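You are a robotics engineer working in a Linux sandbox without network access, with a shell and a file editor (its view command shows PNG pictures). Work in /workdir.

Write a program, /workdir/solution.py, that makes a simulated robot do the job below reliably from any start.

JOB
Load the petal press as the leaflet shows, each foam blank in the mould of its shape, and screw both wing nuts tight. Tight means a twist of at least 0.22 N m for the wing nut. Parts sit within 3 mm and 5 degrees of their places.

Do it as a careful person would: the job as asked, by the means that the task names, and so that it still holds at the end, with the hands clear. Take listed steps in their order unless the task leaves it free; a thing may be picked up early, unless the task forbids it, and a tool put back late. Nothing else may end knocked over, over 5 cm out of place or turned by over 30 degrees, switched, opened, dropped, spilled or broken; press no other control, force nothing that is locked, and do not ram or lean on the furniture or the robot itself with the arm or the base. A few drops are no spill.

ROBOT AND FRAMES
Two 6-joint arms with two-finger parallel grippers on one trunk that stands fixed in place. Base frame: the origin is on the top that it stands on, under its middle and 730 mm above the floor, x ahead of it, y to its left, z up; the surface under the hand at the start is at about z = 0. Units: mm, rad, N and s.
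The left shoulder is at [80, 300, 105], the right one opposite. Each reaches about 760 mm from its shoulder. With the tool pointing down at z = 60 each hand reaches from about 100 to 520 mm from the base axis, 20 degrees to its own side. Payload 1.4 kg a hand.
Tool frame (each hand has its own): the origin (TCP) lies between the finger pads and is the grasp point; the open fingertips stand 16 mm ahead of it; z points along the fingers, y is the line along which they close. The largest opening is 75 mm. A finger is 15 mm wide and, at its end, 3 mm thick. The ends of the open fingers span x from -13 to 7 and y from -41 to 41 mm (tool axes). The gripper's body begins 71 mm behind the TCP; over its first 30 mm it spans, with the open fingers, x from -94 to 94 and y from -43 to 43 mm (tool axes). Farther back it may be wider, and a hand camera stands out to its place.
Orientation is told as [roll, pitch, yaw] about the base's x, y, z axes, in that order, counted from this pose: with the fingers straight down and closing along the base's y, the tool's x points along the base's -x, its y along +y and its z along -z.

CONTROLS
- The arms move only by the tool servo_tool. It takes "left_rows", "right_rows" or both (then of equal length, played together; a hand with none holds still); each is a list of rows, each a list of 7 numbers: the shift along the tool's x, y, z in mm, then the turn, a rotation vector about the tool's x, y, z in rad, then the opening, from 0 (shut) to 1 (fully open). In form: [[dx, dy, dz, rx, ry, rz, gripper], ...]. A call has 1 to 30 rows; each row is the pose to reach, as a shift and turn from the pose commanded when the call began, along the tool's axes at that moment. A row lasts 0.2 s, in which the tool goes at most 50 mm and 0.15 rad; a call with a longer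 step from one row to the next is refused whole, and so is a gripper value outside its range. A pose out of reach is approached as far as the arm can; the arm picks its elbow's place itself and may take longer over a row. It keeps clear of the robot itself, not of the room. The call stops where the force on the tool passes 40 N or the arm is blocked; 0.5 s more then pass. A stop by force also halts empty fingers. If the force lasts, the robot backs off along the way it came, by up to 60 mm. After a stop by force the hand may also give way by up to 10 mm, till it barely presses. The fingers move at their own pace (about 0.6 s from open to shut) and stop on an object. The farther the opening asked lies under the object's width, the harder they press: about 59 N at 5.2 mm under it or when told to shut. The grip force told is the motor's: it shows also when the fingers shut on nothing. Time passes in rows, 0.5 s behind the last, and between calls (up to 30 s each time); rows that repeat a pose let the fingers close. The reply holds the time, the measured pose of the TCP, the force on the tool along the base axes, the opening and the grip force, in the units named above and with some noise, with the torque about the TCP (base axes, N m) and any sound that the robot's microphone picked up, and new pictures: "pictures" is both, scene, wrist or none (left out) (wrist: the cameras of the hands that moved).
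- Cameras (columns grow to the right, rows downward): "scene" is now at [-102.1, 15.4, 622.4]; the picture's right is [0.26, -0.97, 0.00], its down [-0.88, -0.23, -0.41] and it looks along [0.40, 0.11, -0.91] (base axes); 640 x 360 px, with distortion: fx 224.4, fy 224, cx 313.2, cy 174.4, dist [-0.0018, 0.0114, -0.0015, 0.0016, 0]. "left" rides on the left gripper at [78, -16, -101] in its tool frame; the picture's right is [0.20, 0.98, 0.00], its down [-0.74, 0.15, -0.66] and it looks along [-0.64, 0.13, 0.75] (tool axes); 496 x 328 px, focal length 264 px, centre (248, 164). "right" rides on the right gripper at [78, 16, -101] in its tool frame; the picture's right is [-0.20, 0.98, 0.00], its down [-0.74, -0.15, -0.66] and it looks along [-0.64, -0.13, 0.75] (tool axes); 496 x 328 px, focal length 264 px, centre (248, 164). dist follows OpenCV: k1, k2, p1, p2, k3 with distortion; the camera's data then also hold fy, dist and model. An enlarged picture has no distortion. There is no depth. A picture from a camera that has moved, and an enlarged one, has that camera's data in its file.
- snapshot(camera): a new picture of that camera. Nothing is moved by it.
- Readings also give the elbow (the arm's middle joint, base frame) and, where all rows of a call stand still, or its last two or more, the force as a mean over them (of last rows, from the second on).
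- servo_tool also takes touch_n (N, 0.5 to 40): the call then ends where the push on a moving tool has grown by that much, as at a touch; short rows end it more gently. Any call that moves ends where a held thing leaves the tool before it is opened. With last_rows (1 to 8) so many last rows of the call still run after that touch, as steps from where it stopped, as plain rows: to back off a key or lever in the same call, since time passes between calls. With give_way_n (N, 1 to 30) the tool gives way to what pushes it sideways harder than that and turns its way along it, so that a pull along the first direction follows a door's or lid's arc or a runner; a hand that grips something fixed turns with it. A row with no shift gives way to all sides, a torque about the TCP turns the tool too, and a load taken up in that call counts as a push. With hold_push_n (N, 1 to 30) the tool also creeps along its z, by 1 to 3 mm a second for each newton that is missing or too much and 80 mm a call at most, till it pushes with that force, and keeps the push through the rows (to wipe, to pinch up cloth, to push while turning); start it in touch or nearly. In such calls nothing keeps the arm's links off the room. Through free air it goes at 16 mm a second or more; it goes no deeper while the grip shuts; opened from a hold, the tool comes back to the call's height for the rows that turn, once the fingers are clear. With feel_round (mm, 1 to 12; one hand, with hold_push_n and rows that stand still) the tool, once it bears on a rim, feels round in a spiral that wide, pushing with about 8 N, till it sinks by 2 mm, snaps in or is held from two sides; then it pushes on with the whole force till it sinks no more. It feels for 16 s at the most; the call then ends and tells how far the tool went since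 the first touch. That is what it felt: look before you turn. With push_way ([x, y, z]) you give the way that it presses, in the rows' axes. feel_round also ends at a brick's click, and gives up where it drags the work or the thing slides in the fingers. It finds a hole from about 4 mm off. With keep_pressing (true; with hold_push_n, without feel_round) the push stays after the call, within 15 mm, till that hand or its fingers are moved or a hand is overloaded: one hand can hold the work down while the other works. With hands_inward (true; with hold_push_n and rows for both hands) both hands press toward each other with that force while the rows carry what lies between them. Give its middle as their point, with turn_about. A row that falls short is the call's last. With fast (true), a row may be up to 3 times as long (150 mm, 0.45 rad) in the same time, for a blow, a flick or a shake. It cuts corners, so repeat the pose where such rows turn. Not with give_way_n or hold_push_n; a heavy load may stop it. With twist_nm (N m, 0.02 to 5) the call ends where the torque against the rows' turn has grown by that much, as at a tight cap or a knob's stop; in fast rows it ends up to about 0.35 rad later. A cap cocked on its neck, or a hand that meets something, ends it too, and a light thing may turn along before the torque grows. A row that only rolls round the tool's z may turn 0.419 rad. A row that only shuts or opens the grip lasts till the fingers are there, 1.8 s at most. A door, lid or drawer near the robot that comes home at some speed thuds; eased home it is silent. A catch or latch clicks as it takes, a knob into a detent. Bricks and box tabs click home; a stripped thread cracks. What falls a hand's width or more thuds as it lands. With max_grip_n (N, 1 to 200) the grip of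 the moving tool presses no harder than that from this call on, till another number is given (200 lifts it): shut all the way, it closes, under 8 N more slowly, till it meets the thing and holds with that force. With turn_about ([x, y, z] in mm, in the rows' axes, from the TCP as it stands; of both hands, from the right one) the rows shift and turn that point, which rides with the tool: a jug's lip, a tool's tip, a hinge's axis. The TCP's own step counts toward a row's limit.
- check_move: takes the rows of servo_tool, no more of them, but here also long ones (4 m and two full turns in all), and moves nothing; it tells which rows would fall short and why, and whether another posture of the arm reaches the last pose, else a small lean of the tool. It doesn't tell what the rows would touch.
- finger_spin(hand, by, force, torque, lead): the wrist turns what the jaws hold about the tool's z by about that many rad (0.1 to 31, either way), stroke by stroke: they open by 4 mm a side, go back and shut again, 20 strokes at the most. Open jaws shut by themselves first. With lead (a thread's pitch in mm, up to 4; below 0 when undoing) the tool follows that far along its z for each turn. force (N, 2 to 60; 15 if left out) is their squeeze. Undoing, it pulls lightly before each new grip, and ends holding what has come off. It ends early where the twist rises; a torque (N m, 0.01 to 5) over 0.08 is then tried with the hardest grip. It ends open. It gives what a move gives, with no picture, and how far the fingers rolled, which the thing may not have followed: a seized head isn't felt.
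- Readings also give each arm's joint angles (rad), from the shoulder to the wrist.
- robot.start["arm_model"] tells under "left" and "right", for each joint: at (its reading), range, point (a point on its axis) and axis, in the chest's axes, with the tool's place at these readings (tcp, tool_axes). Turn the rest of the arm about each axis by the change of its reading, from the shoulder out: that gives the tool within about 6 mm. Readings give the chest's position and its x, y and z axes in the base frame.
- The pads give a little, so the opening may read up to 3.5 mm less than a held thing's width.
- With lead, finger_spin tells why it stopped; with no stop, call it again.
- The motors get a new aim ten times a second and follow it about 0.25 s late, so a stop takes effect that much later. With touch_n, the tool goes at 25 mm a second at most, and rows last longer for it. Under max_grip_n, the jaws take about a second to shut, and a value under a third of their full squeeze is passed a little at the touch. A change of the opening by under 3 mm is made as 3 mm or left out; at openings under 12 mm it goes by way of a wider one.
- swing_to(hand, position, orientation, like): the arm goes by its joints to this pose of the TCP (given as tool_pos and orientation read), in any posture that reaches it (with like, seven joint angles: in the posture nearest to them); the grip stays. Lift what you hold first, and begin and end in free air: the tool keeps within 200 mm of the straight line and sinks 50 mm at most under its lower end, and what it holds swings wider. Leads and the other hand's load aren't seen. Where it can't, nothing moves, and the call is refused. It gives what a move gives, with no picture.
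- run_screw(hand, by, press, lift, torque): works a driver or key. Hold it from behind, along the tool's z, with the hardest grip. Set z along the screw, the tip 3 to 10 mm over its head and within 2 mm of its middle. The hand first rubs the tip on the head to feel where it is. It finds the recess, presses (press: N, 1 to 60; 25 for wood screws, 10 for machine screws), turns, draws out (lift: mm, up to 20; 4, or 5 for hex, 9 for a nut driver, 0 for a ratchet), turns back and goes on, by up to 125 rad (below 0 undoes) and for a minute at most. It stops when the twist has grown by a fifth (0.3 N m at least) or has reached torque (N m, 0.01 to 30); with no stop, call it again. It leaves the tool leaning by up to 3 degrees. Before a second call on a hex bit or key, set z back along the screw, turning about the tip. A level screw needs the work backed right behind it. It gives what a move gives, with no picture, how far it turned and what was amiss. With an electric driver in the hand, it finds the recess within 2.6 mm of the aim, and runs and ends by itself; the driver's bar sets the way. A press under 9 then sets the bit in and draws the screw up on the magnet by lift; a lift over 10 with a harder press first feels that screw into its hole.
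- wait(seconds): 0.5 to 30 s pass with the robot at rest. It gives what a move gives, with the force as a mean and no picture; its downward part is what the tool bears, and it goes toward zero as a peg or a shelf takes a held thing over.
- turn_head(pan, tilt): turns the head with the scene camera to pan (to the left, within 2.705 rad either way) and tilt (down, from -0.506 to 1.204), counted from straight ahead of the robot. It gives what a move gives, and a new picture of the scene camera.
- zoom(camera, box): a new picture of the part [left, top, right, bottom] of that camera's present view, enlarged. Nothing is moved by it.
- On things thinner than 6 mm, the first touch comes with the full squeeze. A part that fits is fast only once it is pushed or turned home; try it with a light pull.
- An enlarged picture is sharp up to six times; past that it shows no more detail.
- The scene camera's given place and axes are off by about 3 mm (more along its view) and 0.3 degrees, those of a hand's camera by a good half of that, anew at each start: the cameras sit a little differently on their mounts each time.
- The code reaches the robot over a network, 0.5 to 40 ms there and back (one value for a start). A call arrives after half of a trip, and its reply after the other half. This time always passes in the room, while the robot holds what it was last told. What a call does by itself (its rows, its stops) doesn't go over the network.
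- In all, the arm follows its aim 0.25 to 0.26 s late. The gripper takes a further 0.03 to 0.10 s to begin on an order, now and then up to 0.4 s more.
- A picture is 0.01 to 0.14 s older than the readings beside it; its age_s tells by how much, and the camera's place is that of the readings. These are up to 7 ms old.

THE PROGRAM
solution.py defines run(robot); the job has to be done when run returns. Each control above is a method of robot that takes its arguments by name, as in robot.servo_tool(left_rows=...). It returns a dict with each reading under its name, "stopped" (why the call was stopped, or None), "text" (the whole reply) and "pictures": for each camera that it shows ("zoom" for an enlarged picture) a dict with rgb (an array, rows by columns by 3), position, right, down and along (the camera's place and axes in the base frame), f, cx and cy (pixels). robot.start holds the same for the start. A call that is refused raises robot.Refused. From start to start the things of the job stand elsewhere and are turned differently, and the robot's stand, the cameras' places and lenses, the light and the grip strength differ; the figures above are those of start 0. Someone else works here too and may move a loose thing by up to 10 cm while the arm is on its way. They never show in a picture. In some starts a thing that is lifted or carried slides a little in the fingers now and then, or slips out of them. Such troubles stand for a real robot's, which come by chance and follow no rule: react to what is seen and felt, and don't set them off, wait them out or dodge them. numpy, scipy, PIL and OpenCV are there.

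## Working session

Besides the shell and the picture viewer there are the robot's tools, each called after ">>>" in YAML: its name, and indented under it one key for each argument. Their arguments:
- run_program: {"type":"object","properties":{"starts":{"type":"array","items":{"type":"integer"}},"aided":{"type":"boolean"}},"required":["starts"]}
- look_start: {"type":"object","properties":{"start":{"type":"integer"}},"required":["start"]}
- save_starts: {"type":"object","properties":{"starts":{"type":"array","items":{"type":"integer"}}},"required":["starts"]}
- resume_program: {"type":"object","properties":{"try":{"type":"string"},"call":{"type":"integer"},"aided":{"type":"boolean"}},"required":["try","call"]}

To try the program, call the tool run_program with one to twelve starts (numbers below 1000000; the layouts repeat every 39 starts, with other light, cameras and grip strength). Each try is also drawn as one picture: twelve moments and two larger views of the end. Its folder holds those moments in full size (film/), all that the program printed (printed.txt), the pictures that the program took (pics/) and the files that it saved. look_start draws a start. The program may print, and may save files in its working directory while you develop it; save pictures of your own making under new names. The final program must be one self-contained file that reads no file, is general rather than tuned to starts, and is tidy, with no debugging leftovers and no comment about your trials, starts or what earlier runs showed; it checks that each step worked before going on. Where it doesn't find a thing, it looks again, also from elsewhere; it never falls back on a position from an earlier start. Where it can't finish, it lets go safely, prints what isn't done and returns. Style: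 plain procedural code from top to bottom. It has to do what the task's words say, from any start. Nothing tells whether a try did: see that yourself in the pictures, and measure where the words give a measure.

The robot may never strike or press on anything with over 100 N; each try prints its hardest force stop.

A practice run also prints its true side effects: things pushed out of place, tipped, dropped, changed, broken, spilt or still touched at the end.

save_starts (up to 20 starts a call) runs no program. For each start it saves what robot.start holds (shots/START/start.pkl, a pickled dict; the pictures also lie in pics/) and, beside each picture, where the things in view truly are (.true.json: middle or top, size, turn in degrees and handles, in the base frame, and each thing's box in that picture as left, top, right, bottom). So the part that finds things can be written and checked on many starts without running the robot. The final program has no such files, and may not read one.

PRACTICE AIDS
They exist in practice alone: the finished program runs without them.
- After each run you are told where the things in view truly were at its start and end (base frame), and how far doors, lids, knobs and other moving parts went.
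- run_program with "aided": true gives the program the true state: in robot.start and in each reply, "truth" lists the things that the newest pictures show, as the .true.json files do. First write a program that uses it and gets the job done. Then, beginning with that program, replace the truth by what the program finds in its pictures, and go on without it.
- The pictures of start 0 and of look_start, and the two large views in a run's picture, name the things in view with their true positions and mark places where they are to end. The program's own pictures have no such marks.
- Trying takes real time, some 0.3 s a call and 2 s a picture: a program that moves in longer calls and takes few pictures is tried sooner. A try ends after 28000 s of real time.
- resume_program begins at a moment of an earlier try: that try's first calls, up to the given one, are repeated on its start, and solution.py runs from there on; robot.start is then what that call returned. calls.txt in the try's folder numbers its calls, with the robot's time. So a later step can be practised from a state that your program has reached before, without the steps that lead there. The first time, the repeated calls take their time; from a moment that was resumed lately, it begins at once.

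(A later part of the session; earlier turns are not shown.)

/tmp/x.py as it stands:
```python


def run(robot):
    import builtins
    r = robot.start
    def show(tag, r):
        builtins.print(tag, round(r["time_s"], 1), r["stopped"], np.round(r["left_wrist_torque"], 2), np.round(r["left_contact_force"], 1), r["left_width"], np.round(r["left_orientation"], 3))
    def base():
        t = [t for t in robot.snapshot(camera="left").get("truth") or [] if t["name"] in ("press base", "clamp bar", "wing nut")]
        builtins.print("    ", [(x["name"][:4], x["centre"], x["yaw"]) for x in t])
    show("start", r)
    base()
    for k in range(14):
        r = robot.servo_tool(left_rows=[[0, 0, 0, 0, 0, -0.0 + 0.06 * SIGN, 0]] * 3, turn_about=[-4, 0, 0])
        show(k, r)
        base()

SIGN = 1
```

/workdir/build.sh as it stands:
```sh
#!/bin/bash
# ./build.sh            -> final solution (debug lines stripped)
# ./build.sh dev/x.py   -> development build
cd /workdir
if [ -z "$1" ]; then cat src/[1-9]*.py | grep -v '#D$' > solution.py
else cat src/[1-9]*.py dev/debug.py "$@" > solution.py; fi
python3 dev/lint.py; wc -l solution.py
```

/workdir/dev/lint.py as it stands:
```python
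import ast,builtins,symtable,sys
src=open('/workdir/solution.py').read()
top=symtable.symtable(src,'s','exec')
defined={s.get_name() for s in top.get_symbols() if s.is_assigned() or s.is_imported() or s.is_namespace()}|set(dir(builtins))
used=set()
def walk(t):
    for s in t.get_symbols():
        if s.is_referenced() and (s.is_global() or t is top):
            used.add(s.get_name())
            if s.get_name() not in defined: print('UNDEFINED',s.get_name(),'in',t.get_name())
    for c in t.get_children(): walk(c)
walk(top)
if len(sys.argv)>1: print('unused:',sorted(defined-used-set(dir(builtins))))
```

```bash
cd /workdir && cp solution.py /tmp/sol_before.py && ./build.sh && cmp solution.py /tmp/sol_before.py && wc -l solution.py && python3 -c "import ast;ast.parse(open('solution.py').read())" && grep -n "truth\|open(" solution.py | head
```

```text
2096 solution.py
2096 solution.py
```

>>> run_program:
  starts: [32,33,34,35,36,37,38,300,301,302,303,304]

```text
start 32: the program ran to its end; ended at 1656 s after 986 calls; force stops 0; side effects: none; picture: runs/073_start32/film.png
truly, at the start (base frame, mm): press base middle [310.0, 142.0, 59.0], turned -97.0 degrees; petal mould middle [307.0, 491.0, 12.0], turned -91.0 degrees; leaf blank middle [305.0, 329.0, 16.0], turned -91.0 degrees; mould cover middle [471.0, -224.0, 12.0], turned 102.0 degrees; petal mould middle [472.0, 486.0, 12.0], turned 164.0 degrees; lily blank middle [410.0, 327.0, 16.0], turned -91.0 degrees; mould cover middle [325.0, -207.0, 12.0], turned -90.0 degrees; petal mould middle [154.0, 507.0, 12.0], turned -100.0 degrees; tulip blank middle [200.0, 330.0, 16.0], turned -91.0 degrees; mould cover middle [220.0, -207.0, 12.0], turned -90.0 degrees; clamp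 bar middle [427.0, 114.0, 7.0], turned 90.0 degrees; washer middle [265.0, -15.0, 15.0], turned 90.0 degrees; washer middle [265.0, -77.0, 15.0], turned 90.0 degrees; wing nut middle [77.0, -54.0, 9.0], turned 49.0 degrees; wing nut middle [127.0, -49.0, 9.0], turned -95.0 degrees; parts board middle [306.0, 429.0, 7.0], turned -91.0 degrees
truly, at the end (base frame, mm): press base middle [310.0, 141.0, 59.0], turned -97.0 degrees; petal mould middle [310.0, 142.0, 20.0], turned 83.0 degrees; mould cover middle [310.0, 142.0, 32.0], turned 83.0 degrees; petal mould middle [310.0, 142.0, 44.0], turned 83.0 degrees; mould cover middle [311.0, 141.0, 56.0], turned -97.0 degrees; petal mould middle [311.0, 142.0, 68.0], turned 83.0 degrees; mould cover middle [311.0, 142.0, 80.0], turned -97.0 degrees; clamp bar middle [311.0, 142.0, 93.0], turned 83.0 degrees; washer middle [319.0, 211.0, 101.0], turned 143.0 degrees; wing nut middle [302.0, 72.0, 112.0], turned 167.0 degrees; wing nut middle [319.0, 211.0, 112.0], turned 170.0 degrees
Trying again: the nut 2 isn't where it was
The press is loaded and both wing nuts are tight.

start 33: the program ran to its end; ended at 1806 s after 1128 calls; force stops 0; side effects: none; picture: runs/073_start33/film.png
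truly, at the start (base frame, mm): press base middle [331.0, 131.0, 59.0], turned -95.0 degrees; petal mould middle [355.0, 488.0, 12.0], turned -92.0 degrees; leaf blank middle [348.0, 326.0, 16.0], turned -92.0 degrees; mould cover middle [550.0, -199.0, 11.0], turned 60.0 degrees; petal mould middle [489.0, 568.0, 12.0], turned -132.0 degrees; lily blank middle [453.0, 322.0, 16.0], turned -92.0 degrees; mould cover middle [384.0, -225.0, 12.0], turned 104.0 degrees; petal mould middle [162.0, 480.0, 10.0], turned -177.0 degrees; tulip blank middle [243.0, 330.0, 16.0], turned -92.0 degrees; mould cover middle [270.0, -207.0, 12.0], turned -90.0 degrees; clamp bar middle [466.0, 69.0, 11.0], turned 69.0 degrees; washer middle [315.0, -15.0, 15.0], turned 90.0 degrees; washer middle [315.0, -77.0, 15.0], turned 90.0 degrees; wing nut middle [228.0, -35.0, 15.0], turned 146.0 degrees; wing nut middle [163.0, -90.0, 9.0], turned 140.0 degrees; parts board middle [352.0, 426.0, 7.0], turned -92.0 degrees
truly, at the end (base frame, mm): press base middle [330.0, 131.0, 59.0], turned -95.0 degrees; petal mould middle [331.0, 132.0, 20.0], turned 85.0 degrees; mould cover middle [330.0, 132.0, 32.0], turned 85.0 degrees; petal mould middle [331.0, 132.0, 44.0], turned 85.0 degrees; mould cover middle [331.0, 132.0, 56.0], turned -95.0 degrees; petal mould middle [330.0, 132.0, 68.0], turned 85.0 degrees; mould cover middle [331.0, 131.0, 80.0], turned -95.0 degrees; clamp bar middle [331.0, 131.0, 93.0], turned -95.0 degrees; washer middle [337.0, 201.0, 101.0], turned 123.0 degrees; wing nut middle [325.0, 62.0, 112.0], turned 63.0 degrees; wing nut middle [336.0, 201.0, 112.0], turned -152.0 degrees
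Trying again: the teal mould isn't in its place
Trying again: the nut 1 isn't where it was
The press is loaded and both wing nuts are tight.

start 34: the program ran to its end; ended at 1570 s after 924 calls; force stops 0; side effects: none; picture: runs/073_start34/film.png
truly, at the start (base frame, mm): press base middle [283.0, 221.0, 59.0], turned 175.0 degrees; petal mould middle [466.0, 545.0, 12.0], turned -10.0 degrees; leaf blank middle [364.0, 440.0, 16.0], turned -92.0 degrees; mould cover middle [516.0, -68.0, 12.0], turned -177.0 degrees; petal mould middle [456.0, 694.0, 12.0], turned 97.0 degrees; lily blank middle [469.0, 437.0, 16.0], turned -92.0 degrees; mould cover middle [375.0, -107.0, 12.0], turned -90.0 degrees; petal mould middle [253.0, 639.0, 12.0], turned 123.0 degrees; tulip blank middle [259.0, 443.0, 16.0], turned -92.0 degrees; mould cover middle [155.0, 60.0, 6.0], turned -94.0 degrees; clamp bar middle [440.0, 55.0, 13.0], turned 0.0 degrees; washer middle [315.0, 85.0, 15.0], turned 90.0 degrees; washer middle [315.0, 23.0, 15.0], turned 90.0 degrees; wing nut middle [137.0, -108.0, 9.0], turned -136.0 degrees; wing nut middle [190.0, -130.0, 9.0], turned 101.0 degrees; parts board middle [367.0, 540.0, 7.0], turned -92.0 degrees
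truly, at the end (base frame, mm): press base middle [283.0, 221.0, 59.0], turned 175.0 degrees; petal mould middle [282.0, 221.0, 20.0], turned -5.0 degrees; mould cover middle [283.0, 221.0, 32.0], turned -5.0 degrees; petal mould middle [282.0, 221.0, 44.0], turned -5.0 degrees; mould cover middle [283.0, 221.0, 56.0], turned -5.0 degrees; petal mould middle [284.0, 220.0, 68.0], turned -5.0 degrees; mould cover middle [284.0, 220.0, 80.0], turned -5.0 degrees; clamp bar middle [282.0, 221.0, 93.0], turned -4.0 degrees; washer middle [213.0, 226.0, 100.0], turned 166.0 degrees; wing nut middle [353.0, 215.0, 112.0], turned 50.0 degrees; wing nut middle [213.0, 226.0, 112.0], turned 162.0 degrees
Trying again: the nut 1 isn't where it was
The press is loaded and both wing nuts are tight.

start 35: the program ran to its end; ended at 1620 s after 978 calls; force stops 0; side effects: none; picture: runs/073_start35/film.png
truly, at the start (base frame, mm): press base middle [303.0, 175.0, 59.0], turned 166.0 degrees; petal mould middle [352.0, 605.0, 12.0], turned -94.0 degrees; leaf blank middle [368.0, 368.0, 16.0], turned -91.0 degrees; mould cover middle [462.0, -226.0, 12.0], turned 90.0 degrees; petal mould middle [499.0, 578.0, 12.0], turned -43.0 degrees; lily blank middle [473.0, 366.0, 16.0], turned -91.0 degrees; mould cover middle [375.0, -157.0, 12.0], turned -90.0 degrees; petal mould middle [181.0, 489.0, 11.0], turned 155.0 degrees; tulip blank middle [263.0, 370.0, 16.0], turned -91.0 degrees; mould cover middle [180.0, -111.0, 10.0], turned -27.0 degrees; clamp bar middle [488.0, 69.0, 12.0], turned 77.0 degrees; washer middle [315.0, 35.0, 15.0], turned 90.0 degrees; washer middle [315.0, -27.0, 15.0], turned 90.0 degrees; wing nut middle [164.0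, 35.0, 9.0], turned 150.0 degrees; wing nut middle [227.0, -210.0, 15.0], turned -4.0 degrees; parts board middle [369.0, 468.0, 7.0], turned -91.0 degrees
truly, at the end (base frame, mm): press base middle [303.0, 175.0, 59.0], turned 166.0 degrees; petal mould middle [303.0, 174.0, 20.0], turned 166.0 degrees; mould cover middle [302.0, 175.0, 32.0], turned -15.0 degrees; petal mould middle [303.0, 174.0, 44.0], turned -14.0 degrees; mould cover middle [303.0, 175.0, 56.0], turned -15.0 degrees; petal mould middle [302.0, 176.0, 68.0], turned 165.0 degrees; mould cover middle [302.0, 176.0, 80.0], turned -14.0 degrees; clamp bar middle [302.0, 176.0, 93.0], turned -14.0 degrees; washer middle [235.0, 193.0, 100.0], turned 83.0 degrees; wing nut middle [235.0, 193.0, 112.0], turned 105.0 degrees; wing nut middle [370.0, 157.0, 112.0], turned -171.0 degrees
Trying again: the leaf isn't in its place
Trying again: the fingers have missed the leaf
Trying again: the fingers have missed the nut 1
The press is loaded and both wing nuts are tight.

start 36: the program ran to its end; ended at 1853 s after 1183 calls; force stops 0; side effects: none; picture: runs/073_start36/film.png
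truly, at the start (base frame, mm): press base middle [307.0, 201.0, 59.0], turned 54.0 degrees; petal mould middle [366.0, 612.0, 12.0], turned -110.0 degrees; leaf blank middle [375.0, 385.0, 16.0], turned -90.0 degrees; mould cover middle [498.0, -207.0, 12.0], turned -112.0 degrees; petal mould middle [536.0, 490.0, 12.0], turned -8.0 degrees; lily blank middle [480.0, 385.0, 16.0], turned -90.0 degrees; mould cover middle [368.0, -153.0, 12.0], turned -92.0 degrees; petal mould middle [137.0, 498.0, 9.0], turned 45.0 degrees; tulip blank middle [270.0, 385.0, 16.0], turned -90.0 degrees; mould cover middle [263.0, -150.0, 12.0], turned -92.0 degrees; clamp bar middle [458.0, 64.0, 13.0], turned 87.0 degrees; washer middle [313.0, 40.0, 15.0], turned 88.0 degrees; washer middle [311.0, -22.0, 15.0], turned 88.0 degrees; wing nut middle [264.0, 37.0, 15.0], turned -78.0 degrees; wing nut middle [215.0, 8.0, 15.0], turned -169.0 degrees; parts board middle [375.0, 485.0, 7.0], turned -90.0 degrees
truly, at the end (base frame, mm): press base middle [307.0, 201.0, 59.0], turned 53.0 degrees; petal mould middle [307.0, 200.0, 20.0], turned -127.0 degrees; mould cover middle [307.0, 202.0, 32.0], turned -127.0 degrees; petal mould middle [307.0, 200.0, 44.0], turned 53.0 degrees; mould cover middle [308.0, 201.0, 56.0], turned -127.0 degrees; petal mould middle [306.0, 200.0, 68.0], turned 53.0 degrees; mould cover middle [306.0, 201.0, 80.0], turned 53.0 degrees; clamp bar middle [306.0, 201.0, 92.0], turned 53.0 degrees; washer middle [265.0, 145.0, 100.0], turned -40.0 degrees; washer middle [348.0, 257.0, 100.0], turned -31.0 degrees; wing nut middle [349.0, 257.0, 112.0], turned -173.0 degrees; wing nut middle [265.0, 145.0, 112.0], turned 118.0 degrees
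Trying again: the blue cover has slipped out of the fingers
The press is loaded and both wing nuts are tight.

start 37: the program ran to its end; ended at 1639 s after 986 calls; force stops 0; side effects: none; picture: runs/073_start37/film.png
truly, at the start (base frame, mm): press base middle [287.0, 207.0, 59.0], turned -42.0 degrees; petal mould middle [367.0, 554.0, 12.0], turned -94.0 degrees; leaf blank middle [356.0, 392.0, 16.0], turned -94.0 degrees; mould cover middle [526.0, -109.0, 12.0], turned 34.0 degrees; petal mould middle [541.0, 595.0, 10.0], turned -94.0 degrees; lily blank middle [461.0, 386.0, 16.0], turned -94.0 degrees; mould cover middle [371.0, -119.0, 12.0], turned 95.0 degrees; petal mould middle [192.0, 592.0, 11.0], turned -77.0 degrees; tulip blank middle [252.0, 399.0, 16.0], turned -94.0 degrees; mould cover middle [210.0, -200.0, 12.0], turned 118.0 degrees; clamp bar middle [431.0, 15.0, 13.0], turned -1.0 degrees; washer middle [306.0, 47.0, 15.0], turned 89.0 degrees; washer middle [306.0, -15.0, 15.0], turned 89.0 degrees; wing nut middle [224.0, 61.0, 15.0], turned 84.0 degrees; wing nut middle [100.0, 10.0, 9.0], turned 27.0 degrees; parts board middle [363.0, 492.0, 7.0], turned -94.0 degrees
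truly, at the end (base frame, mm): press base middle [287.0, 207.0, 59.0], turned -42.0 degrees; petal mould middle [286.0, 207.0, 20.0], turned 138.0 degrees; mould cover middle [286.0, 208.0, 32.0], turned 138.0 degrees; petal mould middle [287.0, 207.0, 44.0], turned 138.0 degrees; mould cover middle [287.0, 208.0, 56.0], turned 138.0 degrees; petal mould middle [287.0, 208.0, 68.0], turned 138.0 degrees; mould cover middle [286.0, 207.0, 80.0], turned 138.0 degrees; clamp bar middle [286.0, 207.0, 93.0], turned -42.0 degrees; washer middle [235.0, 254.0, 101.0], turned 147.0 degrees; washer middle [339.0, 160.0, 100.0], turned -34.0 degrees; wing nut middle [339.0, 161.0, 112.0], turned 46.0 degrees; wing nut middle [235.0, 254.0, 112.0], turned -173.0 degrees
The press is loaded and both wing nuts are tight.

start 38: the program ran to its end; ended at 1612 s after 979 calls; force stops 0; side effects: none; picture: runs/073_start38/film.png
truly, at the start (base frame, mm): press base middle [308.0, 245.0, 59.0], turned -36.0 degrees; petal mould middle [318.0, 586.0, 12.0], turned -90.0 degrees; leaf blank middle [318.0, 424.0, 16.0], turned -90.0 degrees; mould cover middle [459.0, -102.0, 12.0], turned 2.0 degrees; petal mould middle [473.0, 631.0, 12.0], turned 12.0 degrees; lily blank middle [423.0, 424.0, 16.0], turned -90.0 degrees; mould cover middle [311.0, -92.0, 12.0], turned -92.0 degrees; petal mould middle [187.0, 595.0, 12.0], turned 85.0 degrees; mould cover middle [150.0, -69.0, 12.0], turned -3.0 degrees; clamp bar middle [436.0, 36.0, 13.0], turned -86.0 degrees; washer middle [257.0, 102.0, 15.0], turned 88.0 degrees; washer middle [255.0, 40.0, 15.0], turned 88.0 degrees; wing nut middle [231.0, 5.0, 15.0], turned 1.0 degrees; wing nut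 middle [144.0, 42.0, 8.0], turned -170.0 degrees; leaflet middle [593.0, 245.0, 133.0], turned -90.0 degrees; parts board middle [318.0, 524.0, 7.0], turned -90.0 degrees
truly, at the end (base frame, mm): press base middle [308.0, 245.0, 59.0], turned -36.0 degrees; petal mould middle [307.0, 245.0, 20.0], turned 144.0 degrees; mould cover middle [307.0, 245.0, 32.0], turned 144.0 degrees; petal mould middle [307.0, 245.0, 44.0], turned -36.0 degrees; mould cover middle [309.0, 245.0, 56.0], turned -36.0 degrees; petal mould middle [308.0, 246.0, 68.0], turned -36.0 degrees; mould cover middle [307.0, 245.0, 80.0], turned 144.0 degrees; clamp bar middle [307.0, 245.0, 92.0], turned -36.0 degrees; washer middle [252.0, 286.0, 100.0], turned 170.0 degrees; washer middle [364.0, 203.0, 100.0], turned -68.0 degrees; wing nut middle [365.0, 204.0, 112.0], turned 48.0 degrees; wing nut middle [251.0, 286.0, 112.0], turned 101.0 degrees
Trying again: the nut 1 isn't where it was
The press is loaded and both wing nuts are tight.

start 300: the program ran to its end; ended at 1991 s after 1266 calls; force stops 0; side effects: none; picture: runs/073_start300/film.png
truly, at the start (base frame, mm): press base middle [373.0, 201.0, 59.0], turned 165.0 degrees; petal mould middle [362.0, 528.0, 12.0], turned -93.0 degrees; leaf blank middle [353.0, 366.0, 16.0], turned -93.0 degrees; mould cover middle [483.0, -235.0, 12.0], turned -72.0 degrees; petal mould middle [512.0, 600.0, 12.0], turned 68.0 degrees; lily blank middle [457.0, 360.0, 16.0], turned -93.0 degrees; mould cover middle [351.0, -163.0, 12.0], turned 95.0 degrees; petal mould middle [225.0, 550.0, 12.0], turned 53.0 degrees; tulip blank middle [248.0, 372.0, 16.0], turned -93.0 degrees; mould cover middle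 [270.0, -157.0, 12.0], turned -90.0 degrees; clamp bar middle [440.0, 5.0, 13.0], turned 0.0 degrees; washer middle [315.0, 35.0, 15.0], turned 90.0 degrees; washer middle [315.0, -27.0, 15.0], turned 90.0 degrees; wing nut middle [211.0, 73.0, 7.0], turned 176.0 degrees; wing nut middle [119.0, -106.0, 9.0], turned -88.0 degrees; parts board middle [358.0, 466.0, 7.0], turned -93.0 degrees
truly, at the end (base frame, mm): press base middle [373.0, 201.0, 59.0], turned 164.0 degrees; petal mould middle [373.0, 200.0, 20.0], turned 164.0 degrees; mould cover middle [373.0, 201.0, 32.0], turned -16.0 degrees; petal mould middle [373.0, 200.0, 44.0], turned -16.0 degrees; mould cover middle [372.0, 200.0, 56.0], turned 164.0 degrees; petal mould middle [373.0, 201.0, 68.0], turned -15.0 degrees; mould cover middle [373.0, 201.0, 80.0], turned -15.0 degrees; clamp bar middle [372.0, 202.0, 93.0], turned -16.0 degrees; washer middle [306.0, 220.0, 101.0], turned -85.0 degrees; washer middle [440.0, 182.0, 100.0], turned 104.0 degrees; wing nut middle [440.0, 182.0, 112.0], turned 178.0 degrees; wing nut middle [305.0, 220.0, 112.0], turned 169.0 degrees
Trying again: the nut 2 isn't where it was
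Trying again: the nut 2 isn't where it was
The press is loaded and both wing nuts are tight.

start 301: the program ran to its end; ended at 1612 s after 952 calls; force stops 0; side effects: none; picture: runs/073_start301/film.png
truly, at the start (base frame, mm): press base middle [270.0, 97.0, 59.0], turned 23.0 degrees; petal mould middle [356.0, 469.0, 12.0], turned -72.0 degrees; leaf blank middle [348.0, 300.0, 16.0], turned -95.0 degrees; mould cover middle [475.0, -308.0, 12.0], turned 37.0 degrees; petal mould middle [500.0, 519.0, 12.0], turned -73.0 degrees; lily blank middle [453.0, 290.0, 16.0], turned -95.0 degrees; mould cover middle [341.0, -256.0, 12.0], turned -93.0 degrees; petal mould middle [166.0, 485.0, 10.0], turned 162.0 degrees; tulip blank middle [244.0, 309.0, 16.0], turned -95.0 degrees; mould cover middle [210.0, -345.0, 12.0], turned 112.0 degrees; clamp bar middle [406.0, -89.0, 13.0], turned 141.0 degrees; washer middle [292.0, -61.0, 15.0], turned 87.0 degrees; washer middle [289.0, -123.0, 15.0], turned 87.0 degrees; wing nut middle [219.0, -35.0, 15.0], turned -62.0 degrees; wing nut middle [230.0, -187.0, 15.0], turned -36.0 degrees; parts board middle [357.0, 399.0, 7.0], turned -95.0 degrees
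truly, at the end (base frame, mm): press base middle [270.0, 97.0, 59.0], turned 23.0 degrees; petal mould middle [271.0, 97.0, 20.0], turned 23.0 degrees; mould cover middle [271.0, 96.0, 32.0], turned 23.0 degrees; petal mould middle [270.0, 96.0, 44.0], turned -157.0 degrees; mould cover middle [270.0, 97.0, 56.0], turned -157.0 degrees; petal mould middle [270.0, 96.0, 68.0], turned -158.0 degrees; mould cover middle [271.0, 96.0, 80.0], turned -157.0 degrees; clamp bar middle [269.0, 97.0, 93.0], turned -157.0 degrees; washer middle [334.0, 124.0, 100.0], turned -70.0 degrees; washer middle [206.0, 69.0, 101.0], turned 88.0 degrees; wing nut middle [335.0, 124.0, 112.0], turned 125.0 degrees; wing nut middle [206.0, 69.0, 112.0], turned -173.0 degrees
The press is loaded and both wing nuts are tight.

start 302: the program ran to its end; ended at 1251 s after 1227 calls; force stops 0; side effects: none; picture: runs/073_start302/film.png
truly, at the start (base frame, mm): press base middle [283.0, 53.0, 59.0], turned -1.0 degrees; petal mould middle [356.0, 539.0, 12.0], turned -97.0 degrees; leaf blank middle [356.0, 308.0, 16.0], turned -87.0 degrees; mould cover middle [509.0, -337.0, 12.0], turned 146.0 degrees; petal mould middle [510.0, 468.0, 12.0], turned 0.0 degrees; lily blank middle [461.0, 312.0, 16.0], turned -87.0 degrees; mould cover middle [375.0, -257.0, 12.0], turned -90.0 degrees; petal mould middle [208.0, 459.0, 12.0], turned 55.0 degrees; tulip blank middle [251.0, 303.0, 16.0], turned -87.0 degrees; mould cover middle [270.0, -257.0, 12.0], turned -90.0 degrees; clamp bar middle [458.0, -39.0, 13.0], turned -73.0 degrees; washer middle [315.0, -65.0, 15.0], turned 90.0 degrees; washer middle [315.0, -127.0, 15.0], turned 90.0 degrees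; wing nut middle [161.0, -296.0, 9.0], turned 59.0 degrees; wing nut middle [68.0, -101.0, 9.0], turned -154.0 degrees; parts board middle [375.0, -195.0, 7.0], turned -90.0 degrees
truly, at the end (base frame, mm): press base middle [346.0, 74.0, 59.0], turned 15.0 degrees; petal mould middle [346.0, 73.0, 20.0], turned -165.0 degrees; mould cover middle [347.0, 73.0, 32.0], turned -165.0 degrees; petal mould middle [346.0, 73.0, 44.0], turned 15.0 degrees; lily blank middle [346.0, 73.0, 48.0], turned -165.0 degrees; mould cover middle [325.0, 172.0, 6.0], turned -179.0 degrees; petal mould middle [208.0, 459.0, 12.0], turned 55.0 degrees; tulip blank middle [251.0, 303.0, 16.0], turned -87.0 degrees; mould cover middle [270.0, -257.0, 12.0], turned -90.0 degrees; clamp bar middle [462.0, -38.0, 13.0], turned -89.0 degrees; washer middle [315.0, -65.0, 15.0], turned 90.0 degrees; washer middle [315.0, -127.0, 15.0], turned 90.0 degrees; wing nut middle [161.0, -296.0, 9.0], turned 59.0 degrees; wing nut middle [68.0, -101.0, 9.0], turned -154.0 degrees
Trying again: the leaf isn't in its place
Trying again: the fingers have missed the leaf
Trying again: the orange cover won't go on the studs
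Trying again: the orange cover won't go on the studs
Trying again: the orange cover won't go on the studs
Trying again: the orange cover won't go on the studs
Trying again: the orange cover won't go on the studs
Trying again: the orange cover won't go on the studs
Trying again: the orange cover won't go on the studs
Trying again: the orange cover won't go on the studs
Trying again: the orange cover won't go on the studs
Trying again: the orange cover won't go on the studs
Trying again: the orange cover won't go on the studs
Giving up: the orange cover won't go on the studs
Not done (not in place, or not tight): orange cover, teal mould, tulip, teal cover, bar, washer 1, washer 2, nut 1, nut 2

start 303: the program ran to its end; ended at 1912 s after 1242 calls; force stops 0; side effects: none; picture: runs/073_start303/film.png
truly, at the start (base frame, mm): press base middle [399.0, 120.0, 59.0], turned 150.0 degrees; petal mould middle [363.0, 475.0, 12.0], turned -95.0 degrees; leaf blank middle [348.0, 314.0, 16.0], turned -95.0 degrees; mould cover middle [478.0, -300.0, 12.0], turned 93.0 degrees; petal mould middle [492.0, 475.0, 12.0], turned -127.0 degrees; lily blank middle [452.0, 304.0, 16.0], turned -95.0 degrees; mould cover middle [366.0, -237.0, 12.0], turned -92.0 degrees; petal mould middle [212.0, 518.0, 12.0], turned 105.0 degrees; tulip blank middle [243.0, 324.0, 16.0], turned -95.0 degrees; mould cover middle [235.0, -236.0, 12.0], turned 167.0 degrees; clamp bar middle [437.0, -77.0, 13.0], turned -2.0 degrees; washer middle [313.0, -42.0, 15.0], turned 88.0 degrees; washer middle [311.0, -104.0, 15.0], turned 88.0 degrees; wing nut middle [261.0, -32.0, 15.0], turned 97.0 degrees; wing nut middle [44.0, -82.0, 9.0], turned 155.0 degrees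; parts board middle [357.0, 413.0, 7.0], turned -95.0 degrees
truly, at the end (base frame, mm): press base middle [398.0, 120.0, 59.0], turned 149.0 degrees; petal mould middle [398.0, 119.0, 20.0], turned 149.0 degrees; mould cover middle [399.0, 119.0, 32.0], turned 149.0 degrees; petal mould middle [399.0, 119.0, 44.0], turned 149.0 degrees; mould cover middle [399.0, 119.0, 56.0], turned -31.0 degrees; petal mould middle [398.0, 120.0, 68.0], turned -31.0 degrees; mould cover middle [398.0, 121.0, 80.0], turned -31.0 degrees; clamp bar middle [398.0, 121.0, 92.0], turned -31.0 degrees; washer middle [458.0, 85.0, 100.0], turned -93.0 degrees; washer middle [339.0, 156.0, 100.0], turned -63.0 degrees; wing nut middle [458.0, 84.0, 112.0], turned 152.0 degrees; wing nut middle [338.0, 156.0, 112.0], turned -127.0 degrees
Trying again: the lily has slipped out of the fingers
Trying again: the lily isn't in its place
Trying again: the nut 1 isn't where it was
Trying again: the nut 2 won't go on the studs
The press is loaded and both wing nuts are tight.

start 304: the program ran to its end; ended at 1736 s after 1054 calls; force stops 0; side effects: none; picture: runs/073_start304/film.png
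truly, at the start (base frame, mm): press base middle [242.0, 89.0, 59.0], turned 110.0 degrees; petal mould middle [301.0, 462.0, 12.0], turned -86.0 degrees; leaf blank middle [313.0, 301.0, 16.0], turned -86.0 degrees; mould cover middle [485.0, -290.0, 12.0], turned 15.0 degrees; petal mould middle [461.0, 447.0, 12.0], turned 2.0 degrees; lily blank middle [418.0, 308.0, 16.0], turned -86.0 degrees; mould cover middle [321.0, -298.0, 12.0], turned 91.0 degrees; petal mould middle [168.0, 539.0, 12.0], turned 141.0 degrees; tulip blank middle [208.0, 293.0, 16.0], turned -86.0 degrees; mould cover middle [246.0, -309.0, 12.0], turned -93.0 degrees; clamp bar middle [411.0, -11.0, 12.0], turned 105.0 degrees; washer middle [265.0, -65.0, 15.0], turned 90.0 degrees; washer middle [265.0, -127.0, 15.0], turned 90.0 degrees; wing nut middle [46.0, -152.0, 9.0], turned 97.0 degrees; wing nut middle [155.0, -98.0, 8.0], turned 157.0 degrees; parts board middle [325.0, -195.0, 7.0], turned -90.0 degrees
truly, at the end (base frame, mm): press base middle [242.0, 89.0, 59.0], turned 110.0 degrees; petal mould middle [242.0, 90.0, 20.0], turned 110.0 degrees; mould cover middle [243.0, 89.0, 32.0], turned 110.0 degrees; petal mould middle [241.0, 90.0, 44.0], turned -70.0 degrees; mould cover middle [242.0, 89.0, 56.0], turned 110.0 degrees; petal mould middle [243.0, 89.0, 68.0], turned -70.0 degrees; mould cover middle [243.0, 89.0, 80.0], turned -70.0 degrees; clamp bar middle [242.0, 89.0, 92.0], turned 110.0 degrees; washer middle [266.0, 23.0, 100.0], turned -47.0 degrees; washer middle [218.0, 155.0, 100.0], turned 26.0 degrees; wing nut middle [266.0, 24.0, 112.0], turned 139.0 degrees; wing nut middle [218.0, 155.0, 112.0], turned 43.0 degrees
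Trying again: the lily has slipped out of the fingers
Trying again: the fingers have missed the nut 1
Trying again: the fingers have missed the nut 1
The press is loaded and both wing nuts are tight.
```

View /workdir/runs/073_start302/film.png

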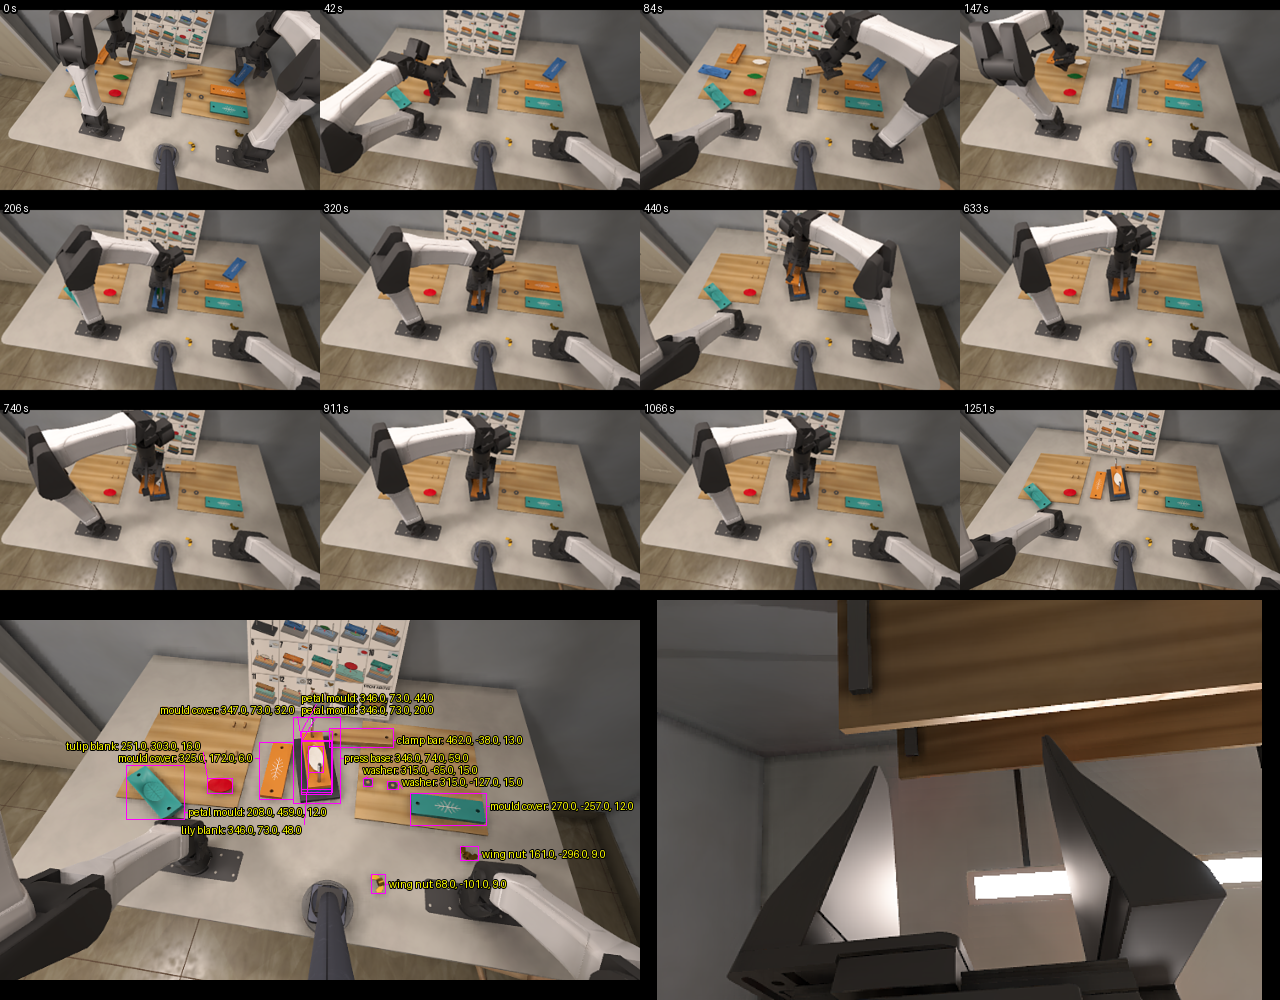

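```bash
cd /workdir && cp -r src bak/src_1700 && wc -l src/*.py && wc -l runs/073_start302/calls.txt && head -5 runs/073_start302/calls.txt | cut -c1-250 && cat runs/073_start302/printed.txt | head -30
```

```text
   159 src/1_geometry.py
   157 src/2_models.py
   159 src/3_filter.py
   224 src/4_vision.py
   301 src/5_motion.py
   269 src/6_survey.py
   453 src/7_handling.py
   326 src/8_job.py
    86 src/9_run.py
  2134 total
1227 runs/073_start302/calls.txt
1 1.1 s turn_head
2 1.8 s swing_to
3 6.2 s servo_tool
4 6.9 s swing_to
5 11.3 s servo_tool
Trying again: the leaf isn't in its place
Trying again: the fingers have missed the leaf
Trying again: the orange cover won't go on the studs
Trying again: the orange cover won't go on the studs
Trying again: the orange cover won't go on the studs
Trying again: the orange cover won't go on the studs
Trying again: the orange cover won't go on the studs
Trying again: the orange cover won't go on the studs
Trying again: the orange cover won't go on the studs
Trying again: the orange cover won't go on the studs
Trying again: the orange cover won't go on the studs
Trying again: the orange cover won't go on the studs
Trying again: the orange cover won't go on the studs
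Giving up: the orange cover won't go on the studs
Not done (not in place, or not tight): orange cover, teal mould, tulip, teal cover, bar, washer 1, washer 2, nut 1, nut 2
```

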